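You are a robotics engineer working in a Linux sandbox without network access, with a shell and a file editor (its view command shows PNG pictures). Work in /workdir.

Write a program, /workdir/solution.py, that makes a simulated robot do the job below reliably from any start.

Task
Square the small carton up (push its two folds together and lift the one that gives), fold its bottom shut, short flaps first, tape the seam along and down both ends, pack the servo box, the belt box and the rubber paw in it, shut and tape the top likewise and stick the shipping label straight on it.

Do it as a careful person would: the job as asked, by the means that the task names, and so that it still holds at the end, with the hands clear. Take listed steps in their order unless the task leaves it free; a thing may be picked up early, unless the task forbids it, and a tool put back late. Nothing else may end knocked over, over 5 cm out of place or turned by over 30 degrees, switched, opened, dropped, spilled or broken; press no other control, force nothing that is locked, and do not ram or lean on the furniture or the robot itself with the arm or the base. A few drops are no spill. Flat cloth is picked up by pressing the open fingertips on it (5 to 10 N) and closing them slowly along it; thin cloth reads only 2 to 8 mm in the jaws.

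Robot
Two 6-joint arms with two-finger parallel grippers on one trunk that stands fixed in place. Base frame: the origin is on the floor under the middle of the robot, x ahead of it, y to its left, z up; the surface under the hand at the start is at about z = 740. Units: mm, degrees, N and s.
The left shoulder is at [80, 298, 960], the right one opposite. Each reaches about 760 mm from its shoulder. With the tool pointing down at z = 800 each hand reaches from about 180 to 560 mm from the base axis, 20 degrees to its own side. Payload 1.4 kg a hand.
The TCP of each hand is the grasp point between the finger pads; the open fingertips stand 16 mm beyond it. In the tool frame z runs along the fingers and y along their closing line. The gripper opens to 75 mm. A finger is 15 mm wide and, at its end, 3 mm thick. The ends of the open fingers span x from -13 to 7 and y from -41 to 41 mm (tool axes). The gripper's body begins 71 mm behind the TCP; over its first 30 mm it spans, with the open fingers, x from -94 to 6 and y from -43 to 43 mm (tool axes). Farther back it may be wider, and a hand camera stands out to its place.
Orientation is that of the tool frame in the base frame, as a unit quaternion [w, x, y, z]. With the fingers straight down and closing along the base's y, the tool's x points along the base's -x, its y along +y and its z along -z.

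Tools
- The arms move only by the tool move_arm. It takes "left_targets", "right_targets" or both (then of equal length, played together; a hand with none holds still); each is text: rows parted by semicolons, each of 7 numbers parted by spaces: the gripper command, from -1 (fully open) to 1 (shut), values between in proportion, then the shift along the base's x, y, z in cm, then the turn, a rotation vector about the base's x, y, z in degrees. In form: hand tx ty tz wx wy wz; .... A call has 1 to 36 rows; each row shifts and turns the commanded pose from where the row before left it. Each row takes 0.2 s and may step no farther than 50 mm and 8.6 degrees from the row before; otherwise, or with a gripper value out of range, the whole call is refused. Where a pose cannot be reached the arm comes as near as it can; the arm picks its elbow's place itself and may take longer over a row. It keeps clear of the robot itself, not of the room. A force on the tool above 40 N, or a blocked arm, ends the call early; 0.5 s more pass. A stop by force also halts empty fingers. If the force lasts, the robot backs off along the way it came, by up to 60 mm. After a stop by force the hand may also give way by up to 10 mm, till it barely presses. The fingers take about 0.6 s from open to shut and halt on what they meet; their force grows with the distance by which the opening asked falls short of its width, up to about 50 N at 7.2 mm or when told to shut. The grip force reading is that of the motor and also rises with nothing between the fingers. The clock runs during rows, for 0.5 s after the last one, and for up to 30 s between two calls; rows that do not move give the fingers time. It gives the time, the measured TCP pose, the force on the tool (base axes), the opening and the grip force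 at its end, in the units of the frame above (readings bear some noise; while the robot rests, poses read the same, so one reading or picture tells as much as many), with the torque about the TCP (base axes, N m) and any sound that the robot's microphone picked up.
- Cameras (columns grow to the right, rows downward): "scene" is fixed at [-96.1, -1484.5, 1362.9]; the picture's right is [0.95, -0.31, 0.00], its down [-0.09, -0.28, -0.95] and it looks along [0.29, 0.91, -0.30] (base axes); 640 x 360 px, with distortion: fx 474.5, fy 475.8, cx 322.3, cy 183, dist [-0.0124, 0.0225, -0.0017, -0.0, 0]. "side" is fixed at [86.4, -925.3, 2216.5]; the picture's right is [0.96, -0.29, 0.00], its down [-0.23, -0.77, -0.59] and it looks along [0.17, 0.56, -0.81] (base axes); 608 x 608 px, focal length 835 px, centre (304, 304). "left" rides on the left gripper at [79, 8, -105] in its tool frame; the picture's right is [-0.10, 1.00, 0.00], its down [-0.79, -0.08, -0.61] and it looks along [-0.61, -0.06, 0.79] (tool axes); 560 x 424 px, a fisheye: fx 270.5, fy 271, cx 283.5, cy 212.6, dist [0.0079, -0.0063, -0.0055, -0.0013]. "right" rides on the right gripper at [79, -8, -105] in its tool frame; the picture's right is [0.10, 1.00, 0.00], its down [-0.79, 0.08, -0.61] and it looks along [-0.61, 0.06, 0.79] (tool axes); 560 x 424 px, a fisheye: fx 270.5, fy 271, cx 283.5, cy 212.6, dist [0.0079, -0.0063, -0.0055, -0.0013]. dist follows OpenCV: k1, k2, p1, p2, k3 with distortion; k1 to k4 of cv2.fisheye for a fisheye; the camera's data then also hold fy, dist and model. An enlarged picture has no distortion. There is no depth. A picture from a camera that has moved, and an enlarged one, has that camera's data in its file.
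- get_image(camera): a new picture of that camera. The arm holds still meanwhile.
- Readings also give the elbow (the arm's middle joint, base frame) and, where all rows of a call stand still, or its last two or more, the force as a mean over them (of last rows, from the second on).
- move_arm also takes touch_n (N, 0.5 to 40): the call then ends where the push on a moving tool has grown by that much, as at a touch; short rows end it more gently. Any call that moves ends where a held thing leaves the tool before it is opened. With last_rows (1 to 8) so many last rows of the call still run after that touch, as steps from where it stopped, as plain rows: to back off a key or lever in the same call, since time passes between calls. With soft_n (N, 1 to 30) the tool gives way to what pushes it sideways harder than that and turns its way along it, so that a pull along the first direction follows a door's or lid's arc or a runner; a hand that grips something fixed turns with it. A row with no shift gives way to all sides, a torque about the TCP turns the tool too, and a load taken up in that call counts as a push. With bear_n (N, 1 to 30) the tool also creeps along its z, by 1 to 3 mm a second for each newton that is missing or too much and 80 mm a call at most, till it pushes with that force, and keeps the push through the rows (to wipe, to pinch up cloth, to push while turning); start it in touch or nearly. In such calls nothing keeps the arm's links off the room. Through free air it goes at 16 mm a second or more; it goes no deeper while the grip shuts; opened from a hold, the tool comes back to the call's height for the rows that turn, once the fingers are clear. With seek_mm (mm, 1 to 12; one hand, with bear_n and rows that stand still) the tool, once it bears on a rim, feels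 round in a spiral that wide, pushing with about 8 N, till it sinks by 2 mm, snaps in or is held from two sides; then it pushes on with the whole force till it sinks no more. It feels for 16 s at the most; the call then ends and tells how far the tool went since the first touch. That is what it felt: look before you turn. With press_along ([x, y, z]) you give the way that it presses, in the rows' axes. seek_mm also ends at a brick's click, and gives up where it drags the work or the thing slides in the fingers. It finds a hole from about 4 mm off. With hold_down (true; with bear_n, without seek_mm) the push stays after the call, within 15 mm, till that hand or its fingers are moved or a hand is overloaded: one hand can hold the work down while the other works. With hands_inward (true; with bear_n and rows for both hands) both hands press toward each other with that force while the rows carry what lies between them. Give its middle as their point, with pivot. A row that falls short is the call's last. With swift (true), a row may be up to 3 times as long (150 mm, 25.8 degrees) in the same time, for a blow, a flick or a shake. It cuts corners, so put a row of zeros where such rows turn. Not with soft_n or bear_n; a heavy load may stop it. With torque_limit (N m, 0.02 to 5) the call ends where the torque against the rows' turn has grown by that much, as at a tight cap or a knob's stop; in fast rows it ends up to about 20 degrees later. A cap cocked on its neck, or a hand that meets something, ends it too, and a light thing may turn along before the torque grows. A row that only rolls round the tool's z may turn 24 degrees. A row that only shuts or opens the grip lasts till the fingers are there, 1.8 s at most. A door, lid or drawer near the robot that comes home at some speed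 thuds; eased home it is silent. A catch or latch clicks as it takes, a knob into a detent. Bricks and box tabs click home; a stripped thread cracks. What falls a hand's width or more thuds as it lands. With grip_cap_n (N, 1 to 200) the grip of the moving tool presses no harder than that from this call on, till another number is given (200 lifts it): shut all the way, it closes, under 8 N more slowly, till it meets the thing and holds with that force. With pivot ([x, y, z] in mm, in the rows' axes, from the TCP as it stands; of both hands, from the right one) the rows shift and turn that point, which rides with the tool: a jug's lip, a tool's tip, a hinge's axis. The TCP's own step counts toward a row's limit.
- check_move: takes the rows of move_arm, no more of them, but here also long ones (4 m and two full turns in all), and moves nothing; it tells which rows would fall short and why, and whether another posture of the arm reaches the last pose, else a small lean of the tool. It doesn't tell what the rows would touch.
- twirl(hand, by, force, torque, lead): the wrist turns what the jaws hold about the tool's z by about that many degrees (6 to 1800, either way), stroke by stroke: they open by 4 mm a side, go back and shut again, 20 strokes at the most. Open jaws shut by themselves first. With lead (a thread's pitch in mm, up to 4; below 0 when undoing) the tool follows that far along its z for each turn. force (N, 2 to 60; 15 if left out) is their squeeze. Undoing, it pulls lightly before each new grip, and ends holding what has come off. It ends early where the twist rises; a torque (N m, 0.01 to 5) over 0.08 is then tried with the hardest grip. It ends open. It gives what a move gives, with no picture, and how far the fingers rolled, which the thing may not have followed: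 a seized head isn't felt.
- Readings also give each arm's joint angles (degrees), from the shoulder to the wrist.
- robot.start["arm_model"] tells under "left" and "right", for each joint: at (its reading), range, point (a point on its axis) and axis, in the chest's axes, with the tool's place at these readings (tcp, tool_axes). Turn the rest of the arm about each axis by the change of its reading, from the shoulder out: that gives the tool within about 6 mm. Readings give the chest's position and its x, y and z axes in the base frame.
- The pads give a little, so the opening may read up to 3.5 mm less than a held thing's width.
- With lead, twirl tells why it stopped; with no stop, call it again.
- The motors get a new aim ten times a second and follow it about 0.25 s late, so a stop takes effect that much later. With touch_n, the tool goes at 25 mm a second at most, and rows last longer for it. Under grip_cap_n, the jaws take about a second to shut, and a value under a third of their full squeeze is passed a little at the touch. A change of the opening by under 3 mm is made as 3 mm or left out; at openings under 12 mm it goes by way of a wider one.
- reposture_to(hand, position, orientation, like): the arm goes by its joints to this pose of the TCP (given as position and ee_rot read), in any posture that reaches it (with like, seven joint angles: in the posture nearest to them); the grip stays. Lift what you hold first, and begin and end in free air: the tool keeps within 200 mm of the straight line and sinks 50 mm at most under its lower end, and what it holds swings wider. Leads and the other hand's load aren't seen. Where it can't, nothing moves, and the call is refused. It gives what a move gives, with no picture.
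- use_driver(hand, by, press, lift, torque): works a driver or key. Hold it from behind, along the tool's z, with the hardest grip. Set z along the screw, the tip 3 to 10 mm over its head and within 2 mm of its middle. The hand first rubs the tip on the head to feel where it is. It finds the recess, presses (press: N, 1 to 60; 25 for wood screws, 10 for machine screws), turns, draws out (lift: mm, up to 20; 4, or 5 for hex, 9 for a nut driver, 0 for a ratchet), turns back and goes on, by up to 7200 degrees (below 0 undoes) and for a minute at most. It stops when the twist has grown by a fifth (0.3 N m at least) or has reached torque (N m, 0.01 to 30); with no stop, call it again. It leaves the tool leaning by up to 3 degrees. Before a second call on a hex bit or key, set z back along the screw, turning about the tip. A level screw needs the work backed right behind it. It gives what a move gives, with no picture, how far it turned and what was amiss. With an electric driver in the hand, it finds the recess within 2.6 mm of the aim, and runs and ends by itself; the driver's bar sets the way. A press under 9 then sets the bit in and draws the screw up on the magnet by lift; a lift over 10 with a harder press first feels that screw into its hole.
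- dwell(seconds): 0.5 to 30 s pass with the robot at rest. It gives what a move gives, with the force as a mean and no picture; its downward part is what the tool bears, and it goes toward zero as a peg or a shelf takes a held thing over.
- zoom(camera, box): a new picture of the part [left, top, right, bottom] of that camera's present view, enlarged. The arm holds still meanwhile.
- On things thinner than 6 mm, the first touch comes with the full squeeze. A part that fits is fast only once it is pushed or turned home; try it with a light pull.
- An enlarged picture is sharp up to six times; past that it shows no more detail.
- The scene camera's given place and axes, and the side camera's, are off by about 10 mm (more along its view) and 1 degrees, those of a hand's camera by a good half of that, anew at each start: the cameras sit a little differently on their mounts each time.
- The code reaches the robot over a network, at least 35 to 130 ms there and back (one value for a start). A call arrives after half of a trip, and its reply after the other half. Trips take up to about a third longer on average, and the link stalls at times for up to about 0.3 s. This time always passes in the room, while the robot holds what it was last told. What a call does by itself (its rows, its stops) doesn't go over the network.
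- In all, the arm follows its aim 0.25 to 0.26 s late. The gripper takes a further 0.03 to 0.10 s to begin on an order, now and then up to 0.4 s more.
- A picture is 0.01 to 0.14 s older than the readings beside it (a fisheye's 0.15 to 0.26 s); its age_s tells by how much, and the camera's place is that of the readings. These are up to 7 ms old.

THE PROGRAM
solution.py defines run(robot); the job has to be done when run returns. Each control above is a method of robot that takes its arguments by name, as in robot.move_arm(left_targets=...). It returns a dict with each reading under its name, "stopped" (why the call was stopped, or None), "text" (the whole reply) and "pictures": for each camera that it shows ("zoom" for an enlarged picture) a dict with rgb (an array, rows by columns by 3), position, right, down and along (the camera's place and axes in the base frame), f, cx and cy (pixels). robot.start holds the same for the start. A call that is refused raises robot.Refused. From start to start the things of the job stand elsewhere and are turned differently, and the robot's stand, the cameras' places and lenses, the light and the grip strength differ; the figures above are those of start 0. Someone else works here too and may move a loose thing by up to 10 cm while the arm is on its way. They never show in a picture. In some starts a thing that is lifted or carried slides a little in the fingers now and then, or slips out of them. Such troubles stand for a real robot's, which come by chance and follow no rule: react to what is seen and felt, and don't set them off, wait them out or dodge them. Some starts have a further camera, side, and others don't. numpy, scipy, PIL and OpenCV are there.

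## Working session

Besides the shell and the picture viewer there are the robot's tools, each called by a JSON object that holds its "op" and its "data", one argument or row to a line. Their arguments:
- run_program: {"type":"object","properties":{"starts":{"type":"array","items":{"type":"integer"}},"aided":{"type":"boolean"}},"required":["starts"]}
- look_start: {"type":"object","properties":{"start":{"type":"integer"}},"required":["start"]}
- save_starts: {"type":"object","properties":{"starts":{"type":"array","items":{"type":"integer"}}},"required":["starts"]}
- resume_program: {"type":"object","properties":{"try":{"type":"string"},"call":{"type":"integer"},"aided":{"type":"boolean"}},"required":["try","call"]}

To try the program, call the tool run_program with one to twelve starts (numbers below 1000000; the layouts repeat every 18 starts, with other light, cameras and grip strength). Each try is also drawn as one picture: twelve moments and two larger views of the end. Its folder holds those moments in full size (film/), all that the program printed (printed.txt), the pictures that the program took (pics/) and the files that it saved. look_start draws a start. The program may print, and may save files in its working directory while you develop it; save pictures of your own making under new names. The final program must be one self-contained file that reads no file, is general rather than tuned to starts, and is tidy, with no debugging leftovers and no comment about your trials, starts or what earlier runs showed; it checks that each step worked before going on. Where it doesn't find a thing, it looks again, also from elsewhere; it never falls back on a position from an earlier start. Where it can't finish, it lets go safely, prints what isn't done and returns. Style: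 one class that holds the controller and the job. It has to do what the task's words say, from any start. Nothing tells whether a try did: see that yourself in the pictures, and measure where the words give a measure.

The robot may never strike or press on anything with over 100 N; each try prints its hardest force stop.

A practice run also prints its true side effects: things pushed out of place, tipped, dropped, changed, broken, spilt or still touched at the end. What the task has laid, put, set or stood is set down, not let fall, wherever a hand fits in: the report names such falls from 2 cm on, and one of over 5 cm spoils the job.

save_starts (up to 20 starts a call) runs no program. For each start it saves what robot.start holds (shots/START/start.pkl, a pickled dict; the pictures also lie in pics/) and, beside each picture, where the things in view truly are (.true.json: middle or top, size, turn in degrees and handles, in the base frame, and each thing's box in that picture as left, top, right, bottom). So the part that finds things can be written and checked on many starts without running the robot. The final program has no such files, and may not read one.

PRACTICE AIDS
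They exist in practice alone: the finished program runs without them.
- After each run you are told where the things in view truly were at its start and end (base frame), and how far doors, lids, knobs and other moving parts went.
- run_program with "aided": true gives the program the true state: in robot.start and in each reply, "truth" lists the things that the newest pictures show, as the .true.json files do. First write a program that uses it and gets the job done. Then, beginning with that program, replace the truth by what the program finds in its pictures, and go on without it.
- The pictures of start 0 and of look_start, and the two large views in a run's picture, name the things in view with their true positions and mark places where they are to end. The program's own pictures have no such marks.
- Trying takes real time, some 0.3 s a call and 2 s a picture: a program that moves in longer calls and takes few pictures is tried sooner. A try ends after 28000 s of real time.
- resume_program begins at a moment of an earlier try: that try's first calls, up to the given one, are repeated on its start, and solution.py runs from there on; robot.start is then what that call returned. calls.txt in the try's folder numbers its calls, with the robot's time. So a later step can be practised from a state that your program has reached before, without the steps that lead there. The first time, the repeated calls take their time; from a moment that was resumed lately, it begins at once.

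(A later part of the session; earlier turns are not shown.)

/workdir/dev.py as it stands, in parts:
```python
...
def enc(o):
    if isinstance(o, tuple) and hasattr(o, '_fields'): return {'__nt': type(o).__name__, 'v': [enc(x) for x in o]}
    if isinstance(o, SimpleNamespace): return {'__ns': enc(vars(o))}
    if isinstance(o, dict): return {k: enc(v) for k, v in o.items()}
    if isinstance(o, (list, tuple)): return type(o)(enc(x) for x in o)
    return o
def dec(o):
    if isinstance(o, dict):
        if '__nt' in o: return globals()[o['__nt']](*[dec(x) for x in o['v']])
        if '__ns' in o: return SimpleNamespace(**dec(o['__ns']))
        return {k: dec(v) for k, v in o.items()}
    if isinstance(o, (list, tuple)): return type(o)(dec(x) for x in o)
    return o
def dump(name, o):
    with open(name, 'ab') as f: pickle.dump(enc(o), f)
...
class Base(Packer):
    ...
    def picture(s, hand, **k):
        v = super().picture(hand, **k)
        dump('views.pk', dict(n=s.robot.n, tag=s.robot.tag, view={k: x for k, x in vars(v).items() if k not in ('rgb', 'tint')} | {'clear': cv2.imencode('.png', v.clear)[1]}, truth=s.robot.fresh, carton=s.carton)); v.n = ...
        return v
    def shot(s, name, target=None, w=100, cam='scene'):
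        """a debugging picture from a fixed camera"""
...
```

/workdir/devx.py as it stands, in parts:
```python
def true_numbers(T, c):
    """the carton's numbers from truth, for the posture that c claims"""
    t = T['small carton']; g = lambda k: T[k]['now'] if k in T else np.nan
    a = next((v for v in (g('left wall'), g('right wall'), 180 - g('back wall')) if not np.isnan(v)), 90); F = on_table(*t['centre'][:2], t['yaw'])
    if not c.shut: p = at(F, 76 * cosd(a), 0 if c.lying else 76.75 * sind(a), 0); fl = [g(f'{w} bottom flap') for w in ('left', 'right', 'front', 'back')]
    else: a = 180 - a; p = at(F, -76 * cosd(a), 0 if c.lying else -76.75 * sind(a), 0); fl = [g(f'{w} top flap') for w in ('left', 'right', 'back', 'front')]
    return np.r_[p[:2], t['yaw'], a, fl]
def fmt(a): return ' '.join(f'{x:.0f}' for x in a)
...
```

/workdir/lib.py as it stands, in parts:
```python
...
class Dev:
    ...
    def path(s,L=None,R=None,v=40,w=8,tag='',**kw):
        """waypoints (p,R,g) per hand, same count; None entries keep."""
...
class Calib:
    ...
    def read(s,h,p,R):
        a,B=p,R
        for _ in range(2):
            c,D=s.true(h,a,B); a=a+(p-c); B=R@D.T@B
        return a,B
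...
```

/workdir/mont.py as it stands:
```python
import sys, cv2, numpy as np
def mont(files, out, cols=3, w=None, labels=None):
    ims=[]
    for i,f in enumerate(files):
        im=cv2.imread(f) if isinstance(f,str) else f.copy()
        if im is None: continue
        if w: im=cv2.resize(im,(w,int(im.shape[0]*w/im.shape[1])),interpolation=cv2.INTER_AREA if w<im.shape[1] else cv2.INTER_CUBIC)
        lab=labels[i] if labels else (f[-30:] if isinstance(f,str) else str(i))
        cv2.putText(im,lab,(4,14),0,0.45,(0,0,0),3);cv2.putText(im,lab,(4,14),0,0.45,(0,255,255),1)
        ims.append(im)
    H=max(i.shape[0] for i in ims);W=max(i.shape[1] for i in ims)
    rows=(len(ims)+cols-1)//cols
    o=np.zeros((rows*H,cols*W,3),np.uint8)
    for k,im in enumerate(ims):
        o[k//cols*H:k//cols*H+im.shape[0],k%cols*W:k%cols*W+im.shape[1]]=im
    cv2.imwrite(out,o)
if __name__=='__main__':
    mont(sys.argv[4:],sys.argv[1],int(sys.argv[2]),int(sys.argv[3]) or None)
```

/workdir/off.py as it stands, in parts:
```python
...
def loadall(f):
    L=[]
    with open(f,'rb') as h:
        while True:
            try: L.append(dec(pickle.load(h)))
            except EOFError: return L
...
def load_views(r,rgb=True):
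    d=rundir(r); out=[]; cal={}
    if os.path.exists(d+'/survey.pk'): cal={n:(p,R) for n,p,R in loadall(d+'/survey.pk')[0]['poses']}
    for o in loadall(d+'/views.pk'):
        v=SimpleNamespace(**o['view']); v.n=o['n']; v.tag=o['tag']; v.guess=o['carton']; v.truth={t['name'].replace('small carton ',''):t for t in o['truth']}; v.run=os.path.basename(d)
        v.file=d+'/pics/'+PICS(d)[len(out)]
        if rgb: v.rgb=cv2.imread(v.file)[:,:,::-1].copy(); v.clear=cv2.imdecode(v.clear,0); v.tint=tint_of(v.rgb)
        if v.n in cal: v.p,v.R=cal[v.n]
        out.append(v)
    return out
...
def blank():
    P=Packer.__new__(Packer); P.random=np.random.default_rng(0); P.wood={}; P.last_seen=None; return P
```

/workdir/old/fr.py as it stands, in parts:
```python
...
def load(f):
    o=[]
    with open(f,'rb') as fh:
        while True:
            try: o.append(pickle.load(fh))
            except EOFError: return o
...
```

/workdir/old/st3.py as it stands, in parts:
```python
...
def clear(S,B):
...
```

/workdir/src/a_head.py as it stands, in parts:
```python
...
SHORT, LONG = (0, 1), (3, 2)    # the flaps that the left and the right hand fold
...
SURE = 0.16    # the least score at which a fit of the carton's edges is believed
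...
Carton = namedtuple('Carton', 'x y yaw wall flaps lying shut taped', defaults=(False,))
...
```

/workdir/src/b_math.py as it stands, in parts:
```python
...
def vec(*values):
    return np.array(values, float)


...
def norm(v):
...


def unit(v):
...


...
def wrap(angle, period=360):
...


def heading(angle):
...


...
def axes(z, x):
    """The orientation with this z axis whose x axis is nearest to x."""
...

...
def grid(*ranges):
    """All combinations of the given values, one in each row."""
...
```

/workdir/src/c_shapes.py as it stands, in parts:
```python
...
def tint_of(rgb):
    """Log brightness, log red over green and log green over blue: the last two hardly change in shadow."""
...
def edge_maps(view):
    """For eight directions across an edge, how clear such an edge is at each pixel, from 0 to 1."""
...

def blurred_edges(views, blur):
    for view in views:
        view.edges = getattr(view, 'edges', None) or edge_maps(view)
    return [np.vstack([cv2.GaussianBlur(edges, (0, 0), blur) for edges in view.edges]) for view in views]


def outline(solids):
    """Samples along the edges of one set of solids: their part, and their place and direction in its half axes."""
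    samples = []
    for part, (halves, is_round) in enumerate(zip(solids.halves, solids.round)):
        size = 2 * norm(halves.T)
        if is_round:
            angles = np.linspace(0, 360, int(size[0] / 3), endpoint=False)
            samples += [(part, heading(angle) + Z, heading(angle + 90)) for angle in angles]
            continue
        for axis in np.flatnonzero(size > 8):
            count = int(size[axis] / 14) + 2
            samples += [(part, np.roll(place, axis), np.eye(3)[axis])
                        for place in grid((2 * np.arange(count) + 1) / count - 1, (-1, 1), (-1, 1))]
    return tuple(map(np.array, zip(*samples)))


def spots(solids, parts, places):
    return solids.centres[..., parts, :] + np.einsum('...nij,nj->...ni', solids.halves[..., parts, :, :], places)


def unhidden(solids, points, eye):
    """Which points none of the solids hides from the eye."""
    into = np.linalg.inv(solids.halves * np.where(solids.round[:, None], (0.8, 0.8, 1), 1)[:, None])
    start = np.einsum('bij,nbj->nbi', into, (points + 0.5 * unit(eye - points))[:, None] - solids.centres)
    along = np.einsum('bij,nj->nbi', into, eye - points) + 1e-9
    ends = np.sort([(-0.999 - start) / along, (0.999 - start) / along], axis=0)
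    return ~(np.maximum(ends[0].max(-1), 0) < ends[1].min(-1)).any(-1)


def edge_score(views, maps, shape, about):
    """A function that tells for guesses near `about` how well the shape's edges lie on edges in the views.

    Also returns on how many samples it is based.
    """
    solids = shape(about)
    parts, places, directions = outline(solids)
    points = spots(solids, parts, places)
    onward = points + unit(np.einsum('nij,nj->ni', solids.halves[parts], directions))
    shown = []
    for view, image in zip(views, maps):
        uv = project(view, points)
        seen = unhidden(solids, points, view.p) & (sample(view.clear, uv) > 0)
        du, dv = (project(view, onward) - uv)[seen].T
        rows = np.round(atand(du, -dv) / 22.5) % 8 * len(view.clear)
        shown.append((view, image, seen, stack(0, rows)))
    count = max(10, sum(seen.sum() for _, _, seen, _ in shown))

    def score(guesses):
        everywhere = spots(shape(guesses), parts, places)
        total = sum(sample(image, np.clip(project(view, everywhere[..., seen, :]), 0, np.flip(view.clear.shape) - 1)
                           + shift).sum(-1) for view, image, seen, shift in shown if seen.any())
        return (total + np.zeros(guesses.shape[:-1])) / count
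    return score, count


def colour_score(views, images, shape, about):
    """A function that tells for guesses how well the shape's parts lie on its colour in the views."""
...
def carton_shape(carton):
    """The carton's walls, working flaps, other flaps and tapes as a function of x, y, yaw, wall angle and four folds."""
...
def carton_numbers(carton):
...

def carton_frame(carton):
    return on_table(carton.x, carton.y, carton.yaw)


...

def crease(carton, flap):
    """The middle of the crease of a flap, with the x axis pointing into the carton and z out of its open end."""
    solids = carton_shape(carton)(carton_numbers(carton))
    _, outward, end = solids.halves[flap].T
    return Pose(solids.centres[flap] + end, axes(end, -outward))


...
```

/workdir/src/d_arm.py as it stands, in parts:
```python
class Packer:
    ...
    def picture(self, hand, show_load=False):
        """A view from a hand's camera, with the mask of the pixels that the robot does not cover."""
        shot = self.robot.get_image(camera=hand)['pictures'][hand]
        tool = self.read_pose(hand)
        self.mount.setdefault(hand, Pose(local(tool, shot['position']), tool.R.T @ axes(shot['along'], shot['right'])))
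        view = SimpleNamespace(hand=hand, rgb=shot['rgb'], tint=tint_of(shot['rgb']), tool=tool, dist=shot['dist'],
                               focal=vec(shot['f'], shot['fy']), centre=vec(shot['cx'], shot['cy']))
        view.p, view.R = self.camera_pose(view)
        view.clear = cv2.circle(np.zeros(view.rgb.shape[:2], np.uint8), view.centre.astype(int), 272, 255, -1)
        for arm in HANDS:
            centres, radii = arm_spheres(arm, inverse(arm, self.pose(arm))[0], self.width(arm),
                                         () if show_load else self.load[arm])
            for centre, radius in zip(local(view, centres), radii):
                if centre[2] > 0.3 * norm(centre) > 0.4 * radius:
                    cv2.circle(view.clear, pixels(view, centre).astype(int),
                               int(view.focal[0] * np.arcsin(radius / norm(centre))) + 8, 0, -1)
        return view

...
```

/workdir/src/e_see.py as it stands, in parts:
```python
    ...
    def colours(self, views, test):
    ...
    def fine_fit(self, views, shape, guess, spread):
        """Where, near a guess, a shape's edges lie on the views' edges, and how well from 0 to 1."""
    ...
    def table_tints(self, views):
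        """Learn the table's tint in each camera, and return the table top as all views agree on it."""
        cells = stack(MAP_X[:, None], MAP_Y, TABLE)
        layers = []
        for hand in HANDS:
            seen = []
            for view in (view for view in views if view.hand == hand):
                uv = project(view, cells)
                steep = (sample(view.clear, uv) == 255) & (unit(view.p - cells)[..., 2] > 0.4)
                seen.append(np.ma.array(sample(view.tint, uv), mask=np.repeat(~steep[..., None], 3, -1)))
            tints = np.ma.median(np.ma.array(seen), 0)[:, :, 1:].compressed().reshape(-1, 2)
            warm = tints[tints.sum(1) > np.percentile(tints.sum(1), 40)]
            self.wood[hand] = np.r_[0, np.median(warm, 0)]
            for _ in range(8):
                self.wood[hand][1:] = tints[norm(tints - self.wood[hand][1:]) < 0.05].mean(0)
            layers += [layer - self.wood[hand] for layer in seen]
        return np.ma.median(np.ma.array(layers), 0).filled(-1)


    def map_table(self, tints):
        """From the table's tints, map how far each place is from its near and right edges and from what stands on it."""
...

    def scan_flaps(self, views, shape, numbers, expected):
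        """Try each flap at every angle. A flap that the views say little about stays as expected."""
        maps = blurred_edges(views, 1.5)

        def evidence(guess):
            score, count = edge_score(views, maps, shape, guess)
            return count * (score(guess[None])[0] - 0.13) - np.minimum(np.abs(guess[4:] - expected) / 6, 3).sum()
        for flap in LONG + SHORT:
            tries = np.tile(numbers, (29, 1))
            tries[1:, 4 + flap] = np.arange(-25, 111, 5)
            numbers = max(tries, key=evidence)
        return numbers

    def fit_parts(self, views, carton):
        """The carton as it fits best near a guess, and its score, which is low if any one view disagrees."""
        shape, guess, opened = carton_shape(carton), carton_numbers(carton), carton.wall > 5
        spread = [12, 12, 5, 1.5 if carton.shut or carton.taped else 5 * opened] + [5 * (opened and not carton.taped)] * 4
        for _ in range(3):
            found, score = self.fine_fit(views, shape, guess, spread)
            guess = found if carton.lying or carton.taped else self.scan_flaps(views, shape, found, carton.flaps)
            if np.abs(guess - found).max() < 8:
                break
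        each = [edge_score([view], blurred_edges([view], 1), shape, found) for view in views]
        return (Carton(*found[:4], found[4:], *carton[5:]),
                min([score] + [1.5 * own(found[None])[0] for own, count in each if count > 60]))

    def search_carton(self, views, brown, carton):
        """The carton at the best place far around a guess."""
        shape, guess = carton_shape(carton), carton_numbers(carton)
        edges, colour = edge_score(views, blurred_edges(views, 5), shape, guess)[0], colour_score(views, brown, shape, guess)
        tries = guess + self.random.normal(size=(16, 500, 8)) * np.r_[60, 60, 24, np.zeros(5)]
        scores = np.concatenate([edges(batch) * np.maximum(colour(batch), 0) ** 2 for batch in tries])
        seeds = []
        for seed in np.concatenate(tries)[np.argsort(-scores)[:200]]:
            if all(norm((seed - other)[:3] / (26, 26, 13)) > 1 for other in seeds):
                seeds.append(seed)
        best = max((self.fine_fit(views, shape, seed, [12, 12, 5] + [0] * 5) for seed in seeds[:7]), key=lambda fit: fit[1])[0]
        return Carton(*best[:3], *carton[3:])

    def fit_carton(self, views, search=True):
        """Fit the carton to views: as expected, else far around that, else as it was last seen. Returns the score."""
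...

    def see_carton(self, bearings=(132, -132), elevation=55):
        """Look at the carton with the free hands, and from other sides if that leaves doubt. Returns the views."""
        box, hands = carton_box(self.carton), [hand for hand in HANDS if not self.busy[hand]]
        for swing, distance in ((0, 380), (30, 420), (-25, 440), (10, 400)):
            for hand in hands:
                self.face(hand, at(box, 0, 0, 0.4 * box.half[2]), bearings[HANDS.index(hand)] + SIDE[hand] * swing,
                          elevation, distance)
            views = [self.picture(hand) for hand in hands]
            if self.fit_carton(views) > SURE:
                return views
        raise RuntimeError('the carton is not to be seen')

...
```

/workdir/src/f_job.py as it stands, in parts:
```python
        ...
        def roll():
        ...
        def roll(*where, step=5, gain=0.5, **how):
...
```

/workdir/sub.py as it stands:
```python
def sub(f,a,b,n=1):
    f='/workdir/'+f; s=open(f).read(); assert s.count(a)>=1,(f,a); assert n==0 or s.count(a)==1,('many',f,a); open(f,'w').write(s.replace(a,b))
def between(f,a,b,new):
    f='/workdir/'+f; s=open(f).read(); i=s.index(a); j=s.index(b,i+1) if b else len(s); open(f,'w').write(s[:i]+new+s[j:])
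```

View /workdir/v/a.png

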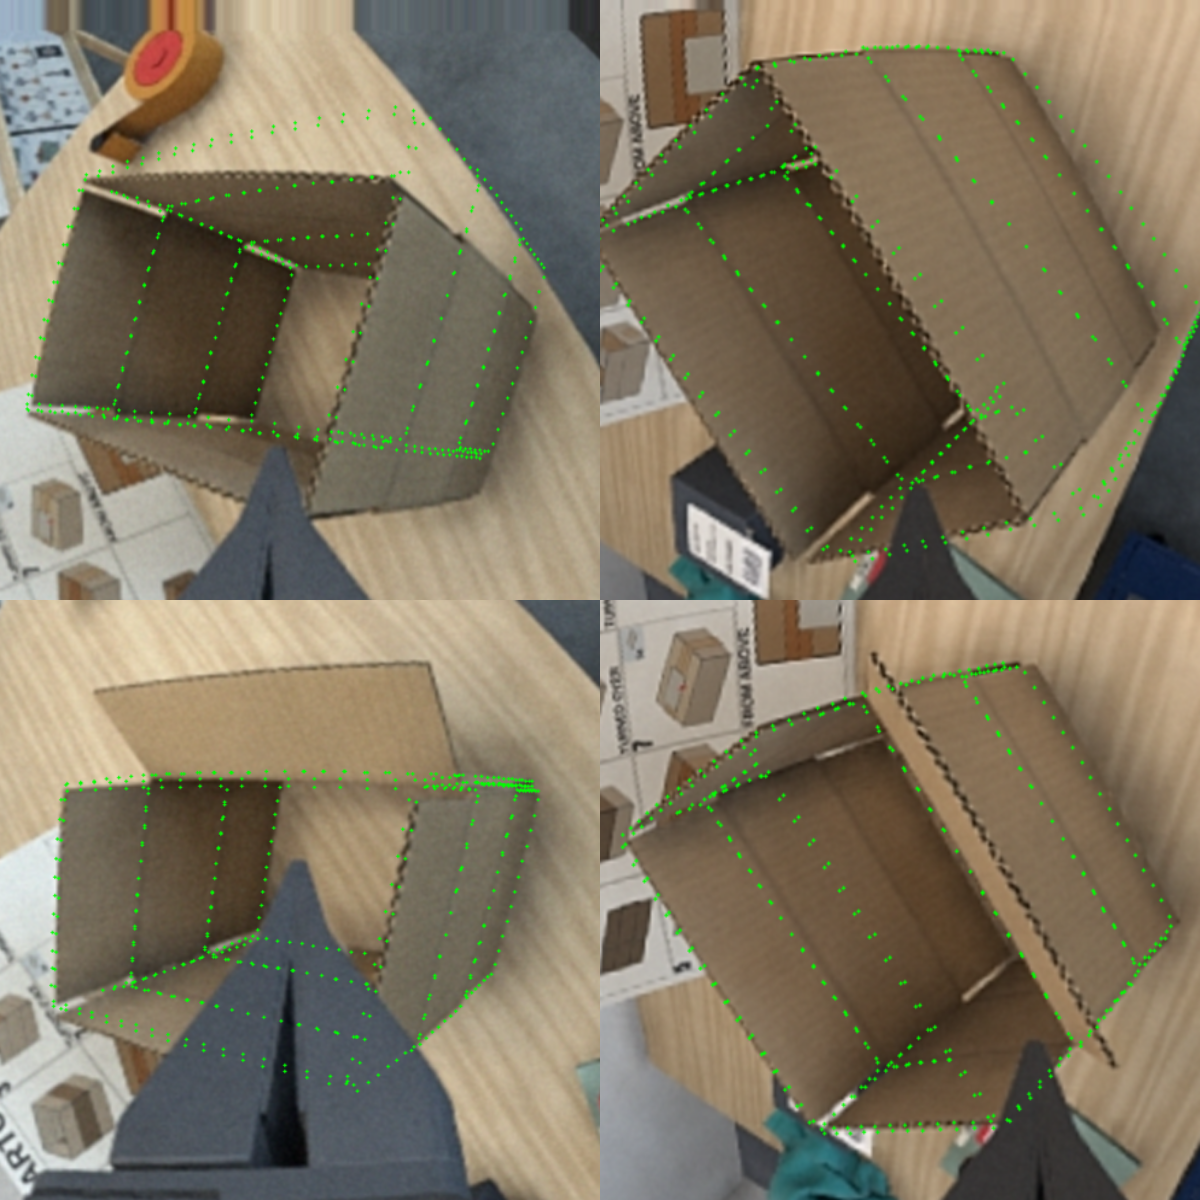

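```bash
cd /workdir; cat > t18.py <<'E'
"""benchmark: recorded right fits, perturbed guesses. t18.py N seed scale"""
exec(open('off.py').read())
cv2.setNumThreads(1)
N,seed,scale=int(sys.argv[1]),int(sys.argv[2]),float(sys.argv[3]); rng=np.random.default_rng(seed)
if not os.path.exists('v/bench.pk'):
    B=[]
    for d in sorted(glob.glob('runs/068*')):
        r=os.path.basename(d); V={v.n:v for v in load_views(r,False)}; F=[f for f in loadall(d+'/fits.pk') if 'small carton' in f['truth']]
        E=np.array([carton_numbers(f['after'])-true_numbers(f['truth'],f['after']) for f in F]); E[:,2]=wrap(E[:,2]); off=np.nanmedian(E,0); off[3:]=0
        for f,e in zip(F,E-off):
            if norm(e[:2])<6 and abs(e[2])<3 and abs(e[3])<5 and len(f['views'])==2 and not np.nanmax(np.abs(e[4:]))>14 and all(n in V for n in f['views']): B.append((f,[V[n] for n in f['views']]))
    pickle.dump(enc(B),open('v/bench.pk','wb'))
B=dec(pickle.load(open('v/bench.pk','rb'))); P=blank(); bad=unsure=0; t0=time.time()
for i in rng.permutation(len(B))[:N]:
    f,views=B[i]; c=f['after']
    for v in views: v.rgb=cv2.imread(v.file)[:,:,::-1].copy(); v.clear=cv2.imdecode(v.clear,0); v.tint=tint_of(v.rgb)
    d=rng.normal(size=4)*scale*vec(18,18,8,6*(c.wall>5 and not c.shut and not c.taped))
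    P.wood=f['wood']; P.carton=Carton(*carton_numbers(c)[:4]+d,f['before'].flaps,*c[5:]); P.last_seen=None; t=time.time(); s=P.fit_carton(views); e=carton_numbers(P.carton)-carton_numbers(c)
    wrong=norm(e[:2])>6 or abs(e[2])>3 or abs(e[3])>5 or (not c.lying and np.abs(e[4:]).max()>15)
    if wrong or s<=SURE: print(views[0].run,f['views'],f['tag'][:20],f"was {f['score']:.2f} now {s:.2f} d {fmt(d)} e {fmt(e)} {time.time()-t:.1f}s",flush=True)
    bad+=wrong and s>SURE; unsure+=s<=SURE
    for v in views: vars(v).clear()
print('of',N,'/',len(B),'wrong',bad,'unsure',unsure,f'{(time.time()-t0)/N:.1f} s each')
E
export OMP_NUM_THREADS=1 OPENBLAS_NUM_THREADS=1; python3 t18.py 1 0 1 2>&1 | tail -2; (python3 t18.py 40 1 1 > v/b1.txt 2>&1 &  python3 t18.py 40 2 1 > v/b2.txt 2>&1; wait); cat v/b1.txt v/b2.txt | grep -v Warn
```

```text
of 1 / 285 wrong 0 unsure 0 3.8 s each
068_start19 [107, 108] square the carton up was 0.27 now 0.27 d -25 -4 -7 6 e 8 -21 1 16 -1 3 -4 4 0.6s
of 40 / 285 wrong 1 unsure 0 2.5 s each
068_start30 [525, 526] tape the bottom was 0.24 now 0.24 d -8 12 -18 0 e -1 9 -0 1 0 0 0 0 0.6s
068_start28 [831, 832] tape the top was 0.39 now 0.40 d -19 -29 9 -0 e -1 0 -0 0 -2 -1 -0 36 6.7s
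of 40 / 285 wrong 2 unsure 0 2.5 s each
```

```bash
cd /workdir; cp -r src old/src_068; python3 - <<'E'
from sub import *
between('src/e_see.py','    def scan_flaps','    def see_carton','''    def scan_flaps(self, views, shape, numbers, expected):
        """Try each flap at every angle. A flap that the views say little about stays as expected."""
        maps = blurred_edges(views, 1.5)

        def evidence(guess):
            score, count = edge_score(views, maps, shape, guess)
            return count * (score(guess[None])[0] - 0.13) - np.minimum(np.abs(guess[4:] - expected) / 6, 3).sum()
        for flap in LONG + SHORT:
            angles = np.arange(-70 if flap in LONG else -25, 111, 5)
            tries = np.tile(numbers, (1 + len(angles), 1))
            tries[1:, 4 + flap] = angles
            numbers = max(tries, key=evidence)
        return numbers

    def fit_parts(self, views, carton):
        """The carton as it fits best near a guess, and its score, which is low if any one view disagrees."""
        shape, guess = carton_shape(carton), carton_numbers(carton)
        for _ in range(3):
            found, score = self.fine_fit(views, shape, guess, leeway(carton))
            guess = found if carton.lying or carton.taped else self.scan_flaps(views, shape, found, carton.flaps)
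            if np.abs(guess - found).max() < 8:
                break
        each = [edge_score([view], blurred_edges([view], 1), shape, found) for view in views]
        return (Carton(*found[:4], found[4:], *carton[5:]),
                min([score] + [1.5 * own(found[None])[0] for own, count in each if count > 60]))

    def search_carton(self, views, brown, carton, reach):
        """The carton at the best of several likely places, about `reach` around a guess."""
        shape, guess, spread = carton_shape(carton), carton_numbers(carton), leeway(carton) * (np.arange(8) < 4)
        edges, colour = edge_score(views, blurred_edges(views, 4), shape, guess)[0], colour_score(views, brown, shape, guess)
        tries = guess + self.random.normal(size=(reach // 4, 500, 8)) * spread * np.r_[np.full(3, reach / 12), np.full(5, 1.8)]
        scores = np.concatenate([edges(batch) * np.maximum(colour(batch), 0) ** 2 for batch in tries])
        seeds = []
        for seed in np.concatenate(tries)[np.argsort(-scores)[:200]]:
            if all(norm((seed - other)[:4] / (20, 20, 9, 9)) > 1 for other in seeds):
                seeds.append(seed)
        fits = [self.fine_fit(views, shape, seed, spread) for seed in seeds[:2 + reach // 12]]
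        return Carton(*max(fits, key=lambda fit: fit[1])[0][:4], *carton[4:])

    def fit_carton(self, views, search=True):
        """Fit the carton to views: as expected, around that, far around, and as last seen. Returns the score."""
        brown = self.colours(views, looks_brown)
        for view, image in zip(views, brown):
            view.edges = [edges * cv2.dilate(np.float32(image > 0), np.ones((7, 7))) for edges in edge_maps(view)]
        found, score = self.fit_parts(views, self.carton)
        for guess, reach, enough in ((self.carton, 20, 0.33), (self.carton, 60, 0.25), (self.last_seen or self.carton, 60, 0.23)):
            if search and score < enough:
                other = self.search_carton(views, brown, guess, reach)
                if norm((carton_numbers(other) - carton_numbers(found))[:4]) > 5:
                    other, other_score = self.fit_parts(views, other)
                    found, score = (other, other_score) if other_score > (1 + reach / 500) * score else (found, score)
        if score > SURE:
            self.carton = self.last_seen = found
        return score

''')
sub('src/c_shapes.py','''def carton_frame(carton):''','''def leeway(carton):
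    """By how much each of the carton's numbers may be off after it has been handled."""
    opened = carton.wall > 5
    return np.r_[12, 12, 5, 1.5 if carton.shut or carton.taped else 5 * opened, np.full(4, 5 * (opened and not carton.taped))]


def carton_frame(carton):''')
sub('src/c_shapes.py','''


def crease''','''

def crease''')
sub('src/e_see.py','''filled(-1)


''','''filled(-1)

''')
sub('src/b_math.py','''def blurred_edges''','''def blurred_edges''') if 0 else None
E
grep -n "def blurred_edges" -A5 src/c_shapes.py; export OMP_NUM_THREADS=1 OPENBLAS_NUM_THREADS=1; (python3 t18.py 40 1 1 > v/b1.txt 2>&1 &  python3 t18.py 40 2 1 > v/b2.txt 2>&1; wait); cat v/b1.txt v/b2.txt | grep -v Warn; python3 t12.py "n in (143,176,196)" 068_start26
```

```text
59:def blurred_edges(views, blur):
60-    for view in views:
61-        view.edges = getattr(view, 'edges', None) or edge_maps(view)
62-    return [np.vstack([cv2.GaussianBlur(edges, (0, 0), blur) for edges in view.edges]) for view in views]
63-
64-
of 40 / 285 wrong 0 unsure 0 4.1 s each
068_start30 [525, 526] tape the bottom was 0.24 now 0.24 d -8 12 -18 0 e -1 9 -0 1 0 0 0 0 6.3s
of 40 / 285 wrong 1 unsure 0 4.5 s each
068_start26 143 0.19 -20 -8 10 -9 -1 3 4 2 | 0.24 -8 5 1 0 2 3 4 5  18.7s
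068_start26 176 0.21 -9 7 3 -1 2 2 49 10 | 0.24 -9 7 3 -1 3 2 7 9  41.9s
068_start26 196 0.25 -11 6 2 1 1 3 12 2 | 0.26 -10 6 2 1 1 3 1 4  11.8s
```

```bash
cd /workdir; export OMP_NUM_THREADS=1 OPENBLAS_NUM_THREADS=1; python3 -m cProfile -s tottime t18.py 6 1 1 2>&1 | head -24 | cut -c1-150
```

```text
of 6 / 285 wrong 0 unsure 0 4.7 s each
         15526702 function calls (14376753 primitive calls) in 29.277 seconds

   Ordered by: internal time

   ncalls  tottime  percall  cumtime  percall filename:lineno(function)
1106960/553480    4.031    0.000    6.054    0.000 numeric.py:1219(roll)
     4208    3.397    0.001    3.397    0.001 {built-in method numpy._core._multiarray_umath.c_einsum}
     1699    2.130    0.001    4.611    0.003 src:443(spots)
     4362    2.011    0.000    2.298    0.001 src:275(pixels)
     1000    1.637    0.002    1.637    0.002 {method 'sort' of 'numpy.ndarray' objects}
     1640    1.484    0.001    1.484    0.001 {GaussianBlur}
      509    1.372    0.003    9.784    0.019 src:427(outline)
    32525    1.333    0.000    1.333    0.000 {method 'reduce' of 'numpy.ufunc' objects}
   553482    0.825    0.000    1.208    0.000 _twodim_base_impl.py:176(eye)
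   553516    0.740    0.000    1.201    0.000 numeric.py:1420(normalize_axis_tuple)
     4362    0.653    0.000    0.653    0.000 src:169(local)
     3362    0.516    0.000    0.516    0.000 {remap}
     1000    0.449    0.000    4.320    0.004 src:447(unhidden)
     2316    0.398    0.000    0.398    0.000 _methods.py:98(_clip)
    48650    0.374    0.000    0.519    0.000 _stride_tricks_impl.py:340(_broadcast_to)
      204    0.360    0.002    0.364    0.002 shape_base.py:220(vstack)
     3447    0.353    0.000    4.420    0.001 src:476(<genexpr>)
     4362    0.288    0.000    0.288    0.000 src:270(distort)
```

```bash
cd /workdir; python3 - <<'E'
from sub import *
between('src/c_shapes.py','def outline(solids)','def unhidden','''def outline(solids):
    """Samples along the edges of one set of solids: their part, and their place and direction in its half axes."""
    samples = []
    for part, (halves, is_round) in enumerate(zip(solids.halves, solids.round)):
        size = 2 * norm(halves.T)
        if is_round:
            angles = np.linspace(0, 360, int(size[0] / 3), endpoint=False)
            samples.append((part, heading(angles) + Z, heading(angles + 90)))
            continue
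        for axis in np.flatnonzero(size > 8):
            count = int(size[axis] / 14) + 2
            places = grid((2 * np.arange(count) + 1) / count - 1, (-1, 1), (-1, 1))
            samples.append((part, np.roll(places, axis, 1), np.eye(3)[axis] + 0 * places))
    parts, places, directions = zip(*samples)
    return np.repeat(parts, list(map(len, places))), np.vstack(places), np.vstack(directions)


def spots(solids, parts, places):
    """The points that lie at these places in these parts."""
    weights = np.zeros((len(parts), len(solids.round), 4))
    weights[np.arange(len(parts)), parts] = np.c_[places, np.ones(len(parts))]
    frames = np.concatenate([np.swapaxes(solids.halves, -1, -2), solids.centres[..., None, :]], -2)
    return weights.reshape(len(parts), -1) @ frames.reshape(*frames.shape[:-3], -1, 3)


''')
between('src/c_shapes.py','''    start = np.einsum('bij''','def edge_score','''    start = ((points + 0.5 * unit(eye - points)) - solids.centres[:, None]) @ into.transpose(0, 2, 1)
    along = (eye - points) @ into.transpose(0, 2, 1) + 1e-9
    middle, half = -start / along, np.abs(0.999 / along)
    return ~(np.maximum((middle - half).max(-1), 0) < (middle + half).min(-1)).any(0)


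''')
between('src/c_shapes.py','def blurred_edges','def outline','''def blurred_edges(views, blur):
    """Each view's edge maps, blurred and set one below the other. They are kept with the view."""
    for view in views:
        if 0 not in view.edges:
            view.edges[0] = edge_maps(view)
        if blur not in view.edges:
            view.edges[blur] = np.vstack([cv2.GaussianBlur(edges, (0, 0), blur) for edges in view.edges[0]])
    return [view.edges[blur] for view in views]


''')
sub('src/e_see.py','''view.edges = [edges * cv2.dilate(np.float32(image > 0), np.ones((7, 7))) for edges in edge_maps(view)]''','''view.edges = {0: np.array(edge_maps(view)) * cv2.dilate(np.float32(image > 0), np.ones((7, 7)))}''')
sub('src/d_arm.py','''tool=tool, dist=shot['dist'],
                               focal=''','''tool=tool, edges={},
                               dist=shot['dist'], focal=''')
sub('off.py',"v.n=o['n'];","v.n=o['n']; v.edges={};")
sub('dev.py',"if k not in ('rgb', 'tint')","if k not in ('rgb', 'tint', 'edges')")
E
rm v/bench.pk; export OMP_NUM_THREADS=1 OPENBLAS_NUM_THREADS=1; python3 -m cProfile -s tottime t18.py 6 1 1 2>&1 | head -16 | cut -c1-150;  (python3 t18.py 70 3 1.3 > v/b1.txt 2>&1 &  python3 t18.py 70 4 1.3 > v/b2.txt 2>&1; wait); cat v/b1.txt v/b2.txt | grep -v Warn
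```

```text
of 6 / 285 wrong 0 unsure 0 2.1 s each
         8262723 function calls (6245141 primitive calls) in 15.868 seconds

   Ordered by: internal time

   ncalls  tottime  percall  cumtime  percall filename:lineno(function)
     4362    2.006    0.000    2.299    0.001 src:275(pixels)
    34007    1.300    0.000    1.300    0.000 {method 'reduce' of 'numpy.ufunc' objects}
     1699    1.202    0.001    1.374    0.001 src:448(spots)
     3447    1.020    0.000    5.013    0.001 src:485(<genexpr>)
864388/1476    0.828    0.000    1.254    0.001 <string>:12(dec)
     4362    0.635    0.000    0.635    0.000 src:169(local)
     1000    0.572    0.001    1.728    0.002 src:456(unhidden)
     3362    0.490    0.000    0.490    0.000 {remap}
  3057488    0.401    0.000    0.402    0.000 {built-in method builtins.isinstance}
     2316    0.396    0.000    0.396    0.000 _methods.py:98(_clip)
of 70 / 285 wrong 0 unsure 0 2.1 s each
068_start29 [426, 427] tape the bottom was 0.32 now 0.36 d -15 17 1 -7 e -0 0 -0 -0 -4 3 -42 4 4.8s
of 70 / 285 wrong 1 unsure 0 2.4 s each
```

```bash
cd /workdir; ls runs | head -30; ls runs/00[1-4]*/ runs/00[1-4]*/pics v | head -120
```

```text
002_start0
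003_start0
004_start0
005_start0
006_start0
007_start0
008_start0
009_start0
010_start0
011_start0
012_start0
013_start0
014_start0
015_start0
016_start0
017_start0
018_start0
019_start0
020_start0
021_start0
022_start0
023_start0
024_start0
025_start0
026_start0
027_start0
028_start0
029_start0
030_start0
031_start0
runs/002_start0/:
calls.txt
film
film.png
pics
printed.txt
solution.py

runs/002_start0/pics:
000_left.json
000_left.png
000_right.json
000_right.png
000_scene.json
000_scene.png
000_side.json
000_side.png
001_zoom.json
001_zoom.png
002_zoom.json
002_zoom.png
003_zoom.json
003_zoom.png
004_zoom.json
004_zoom.png
005_zoom.json
005_zoom.png
006_zoom.json
006_zoom.png
007_zoom.json
007_zoom.png
008_zoom.json
008_zoom.png
009_zoom.json
009_zoom.png

runs/003_start0/:
calls.txt
film
film.png
pics
printed.txt
solution.py

runs/003_start0/pics:
000_left.json
000_left.png
000_right.json
000_right.png
000_scene.json
000_scene.png
000_side.json
000_side.png
037_right.json
037_right.png

runs/004_start0/:
calls.txt
film
film.png
g0.pkl
g0.png
g0z.pkl
g0z.png
g1.pkl
g1.png
g1z.pkl
g1z.png
g2.pkl
g2.png
g2z.pkl
g2z.png
g3z.pkl
g3z.png
g4z.pkl
g4z.png
h0.pkl
h0.png
h1.pkl
h1.png
h2.pkl
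h2.png
h3.pkl
h3.png
pics
printed.txt
solution.py

runs/004_start0/pics:
000_left.json
000_left.png
000_right.json
000_right.png
000_scene.json
000_scene.png
000_side.json
000_side.png
002_right.json
002_right.png
003_zoom.json
003_zoom.png
004_zoom.json
004_zoom.png
007_zoom.json
007_zoom.png
010_zoom.json
010_zoom.png
013_zoom.json
013_zoom.png
015_right.json
015_right.png
016_zoom.json
016_zoom.png
019_right.json
019_right.png
020_zoom.json
020_zoom.png
021_zoom.json
021_zoom.png
022_zoom.json
```

```bash
cd /workdir; python3 mont.py v/a.png 3 600 runs/002_start0/pics/00?_zoom.png
```

```text
(no output)
```

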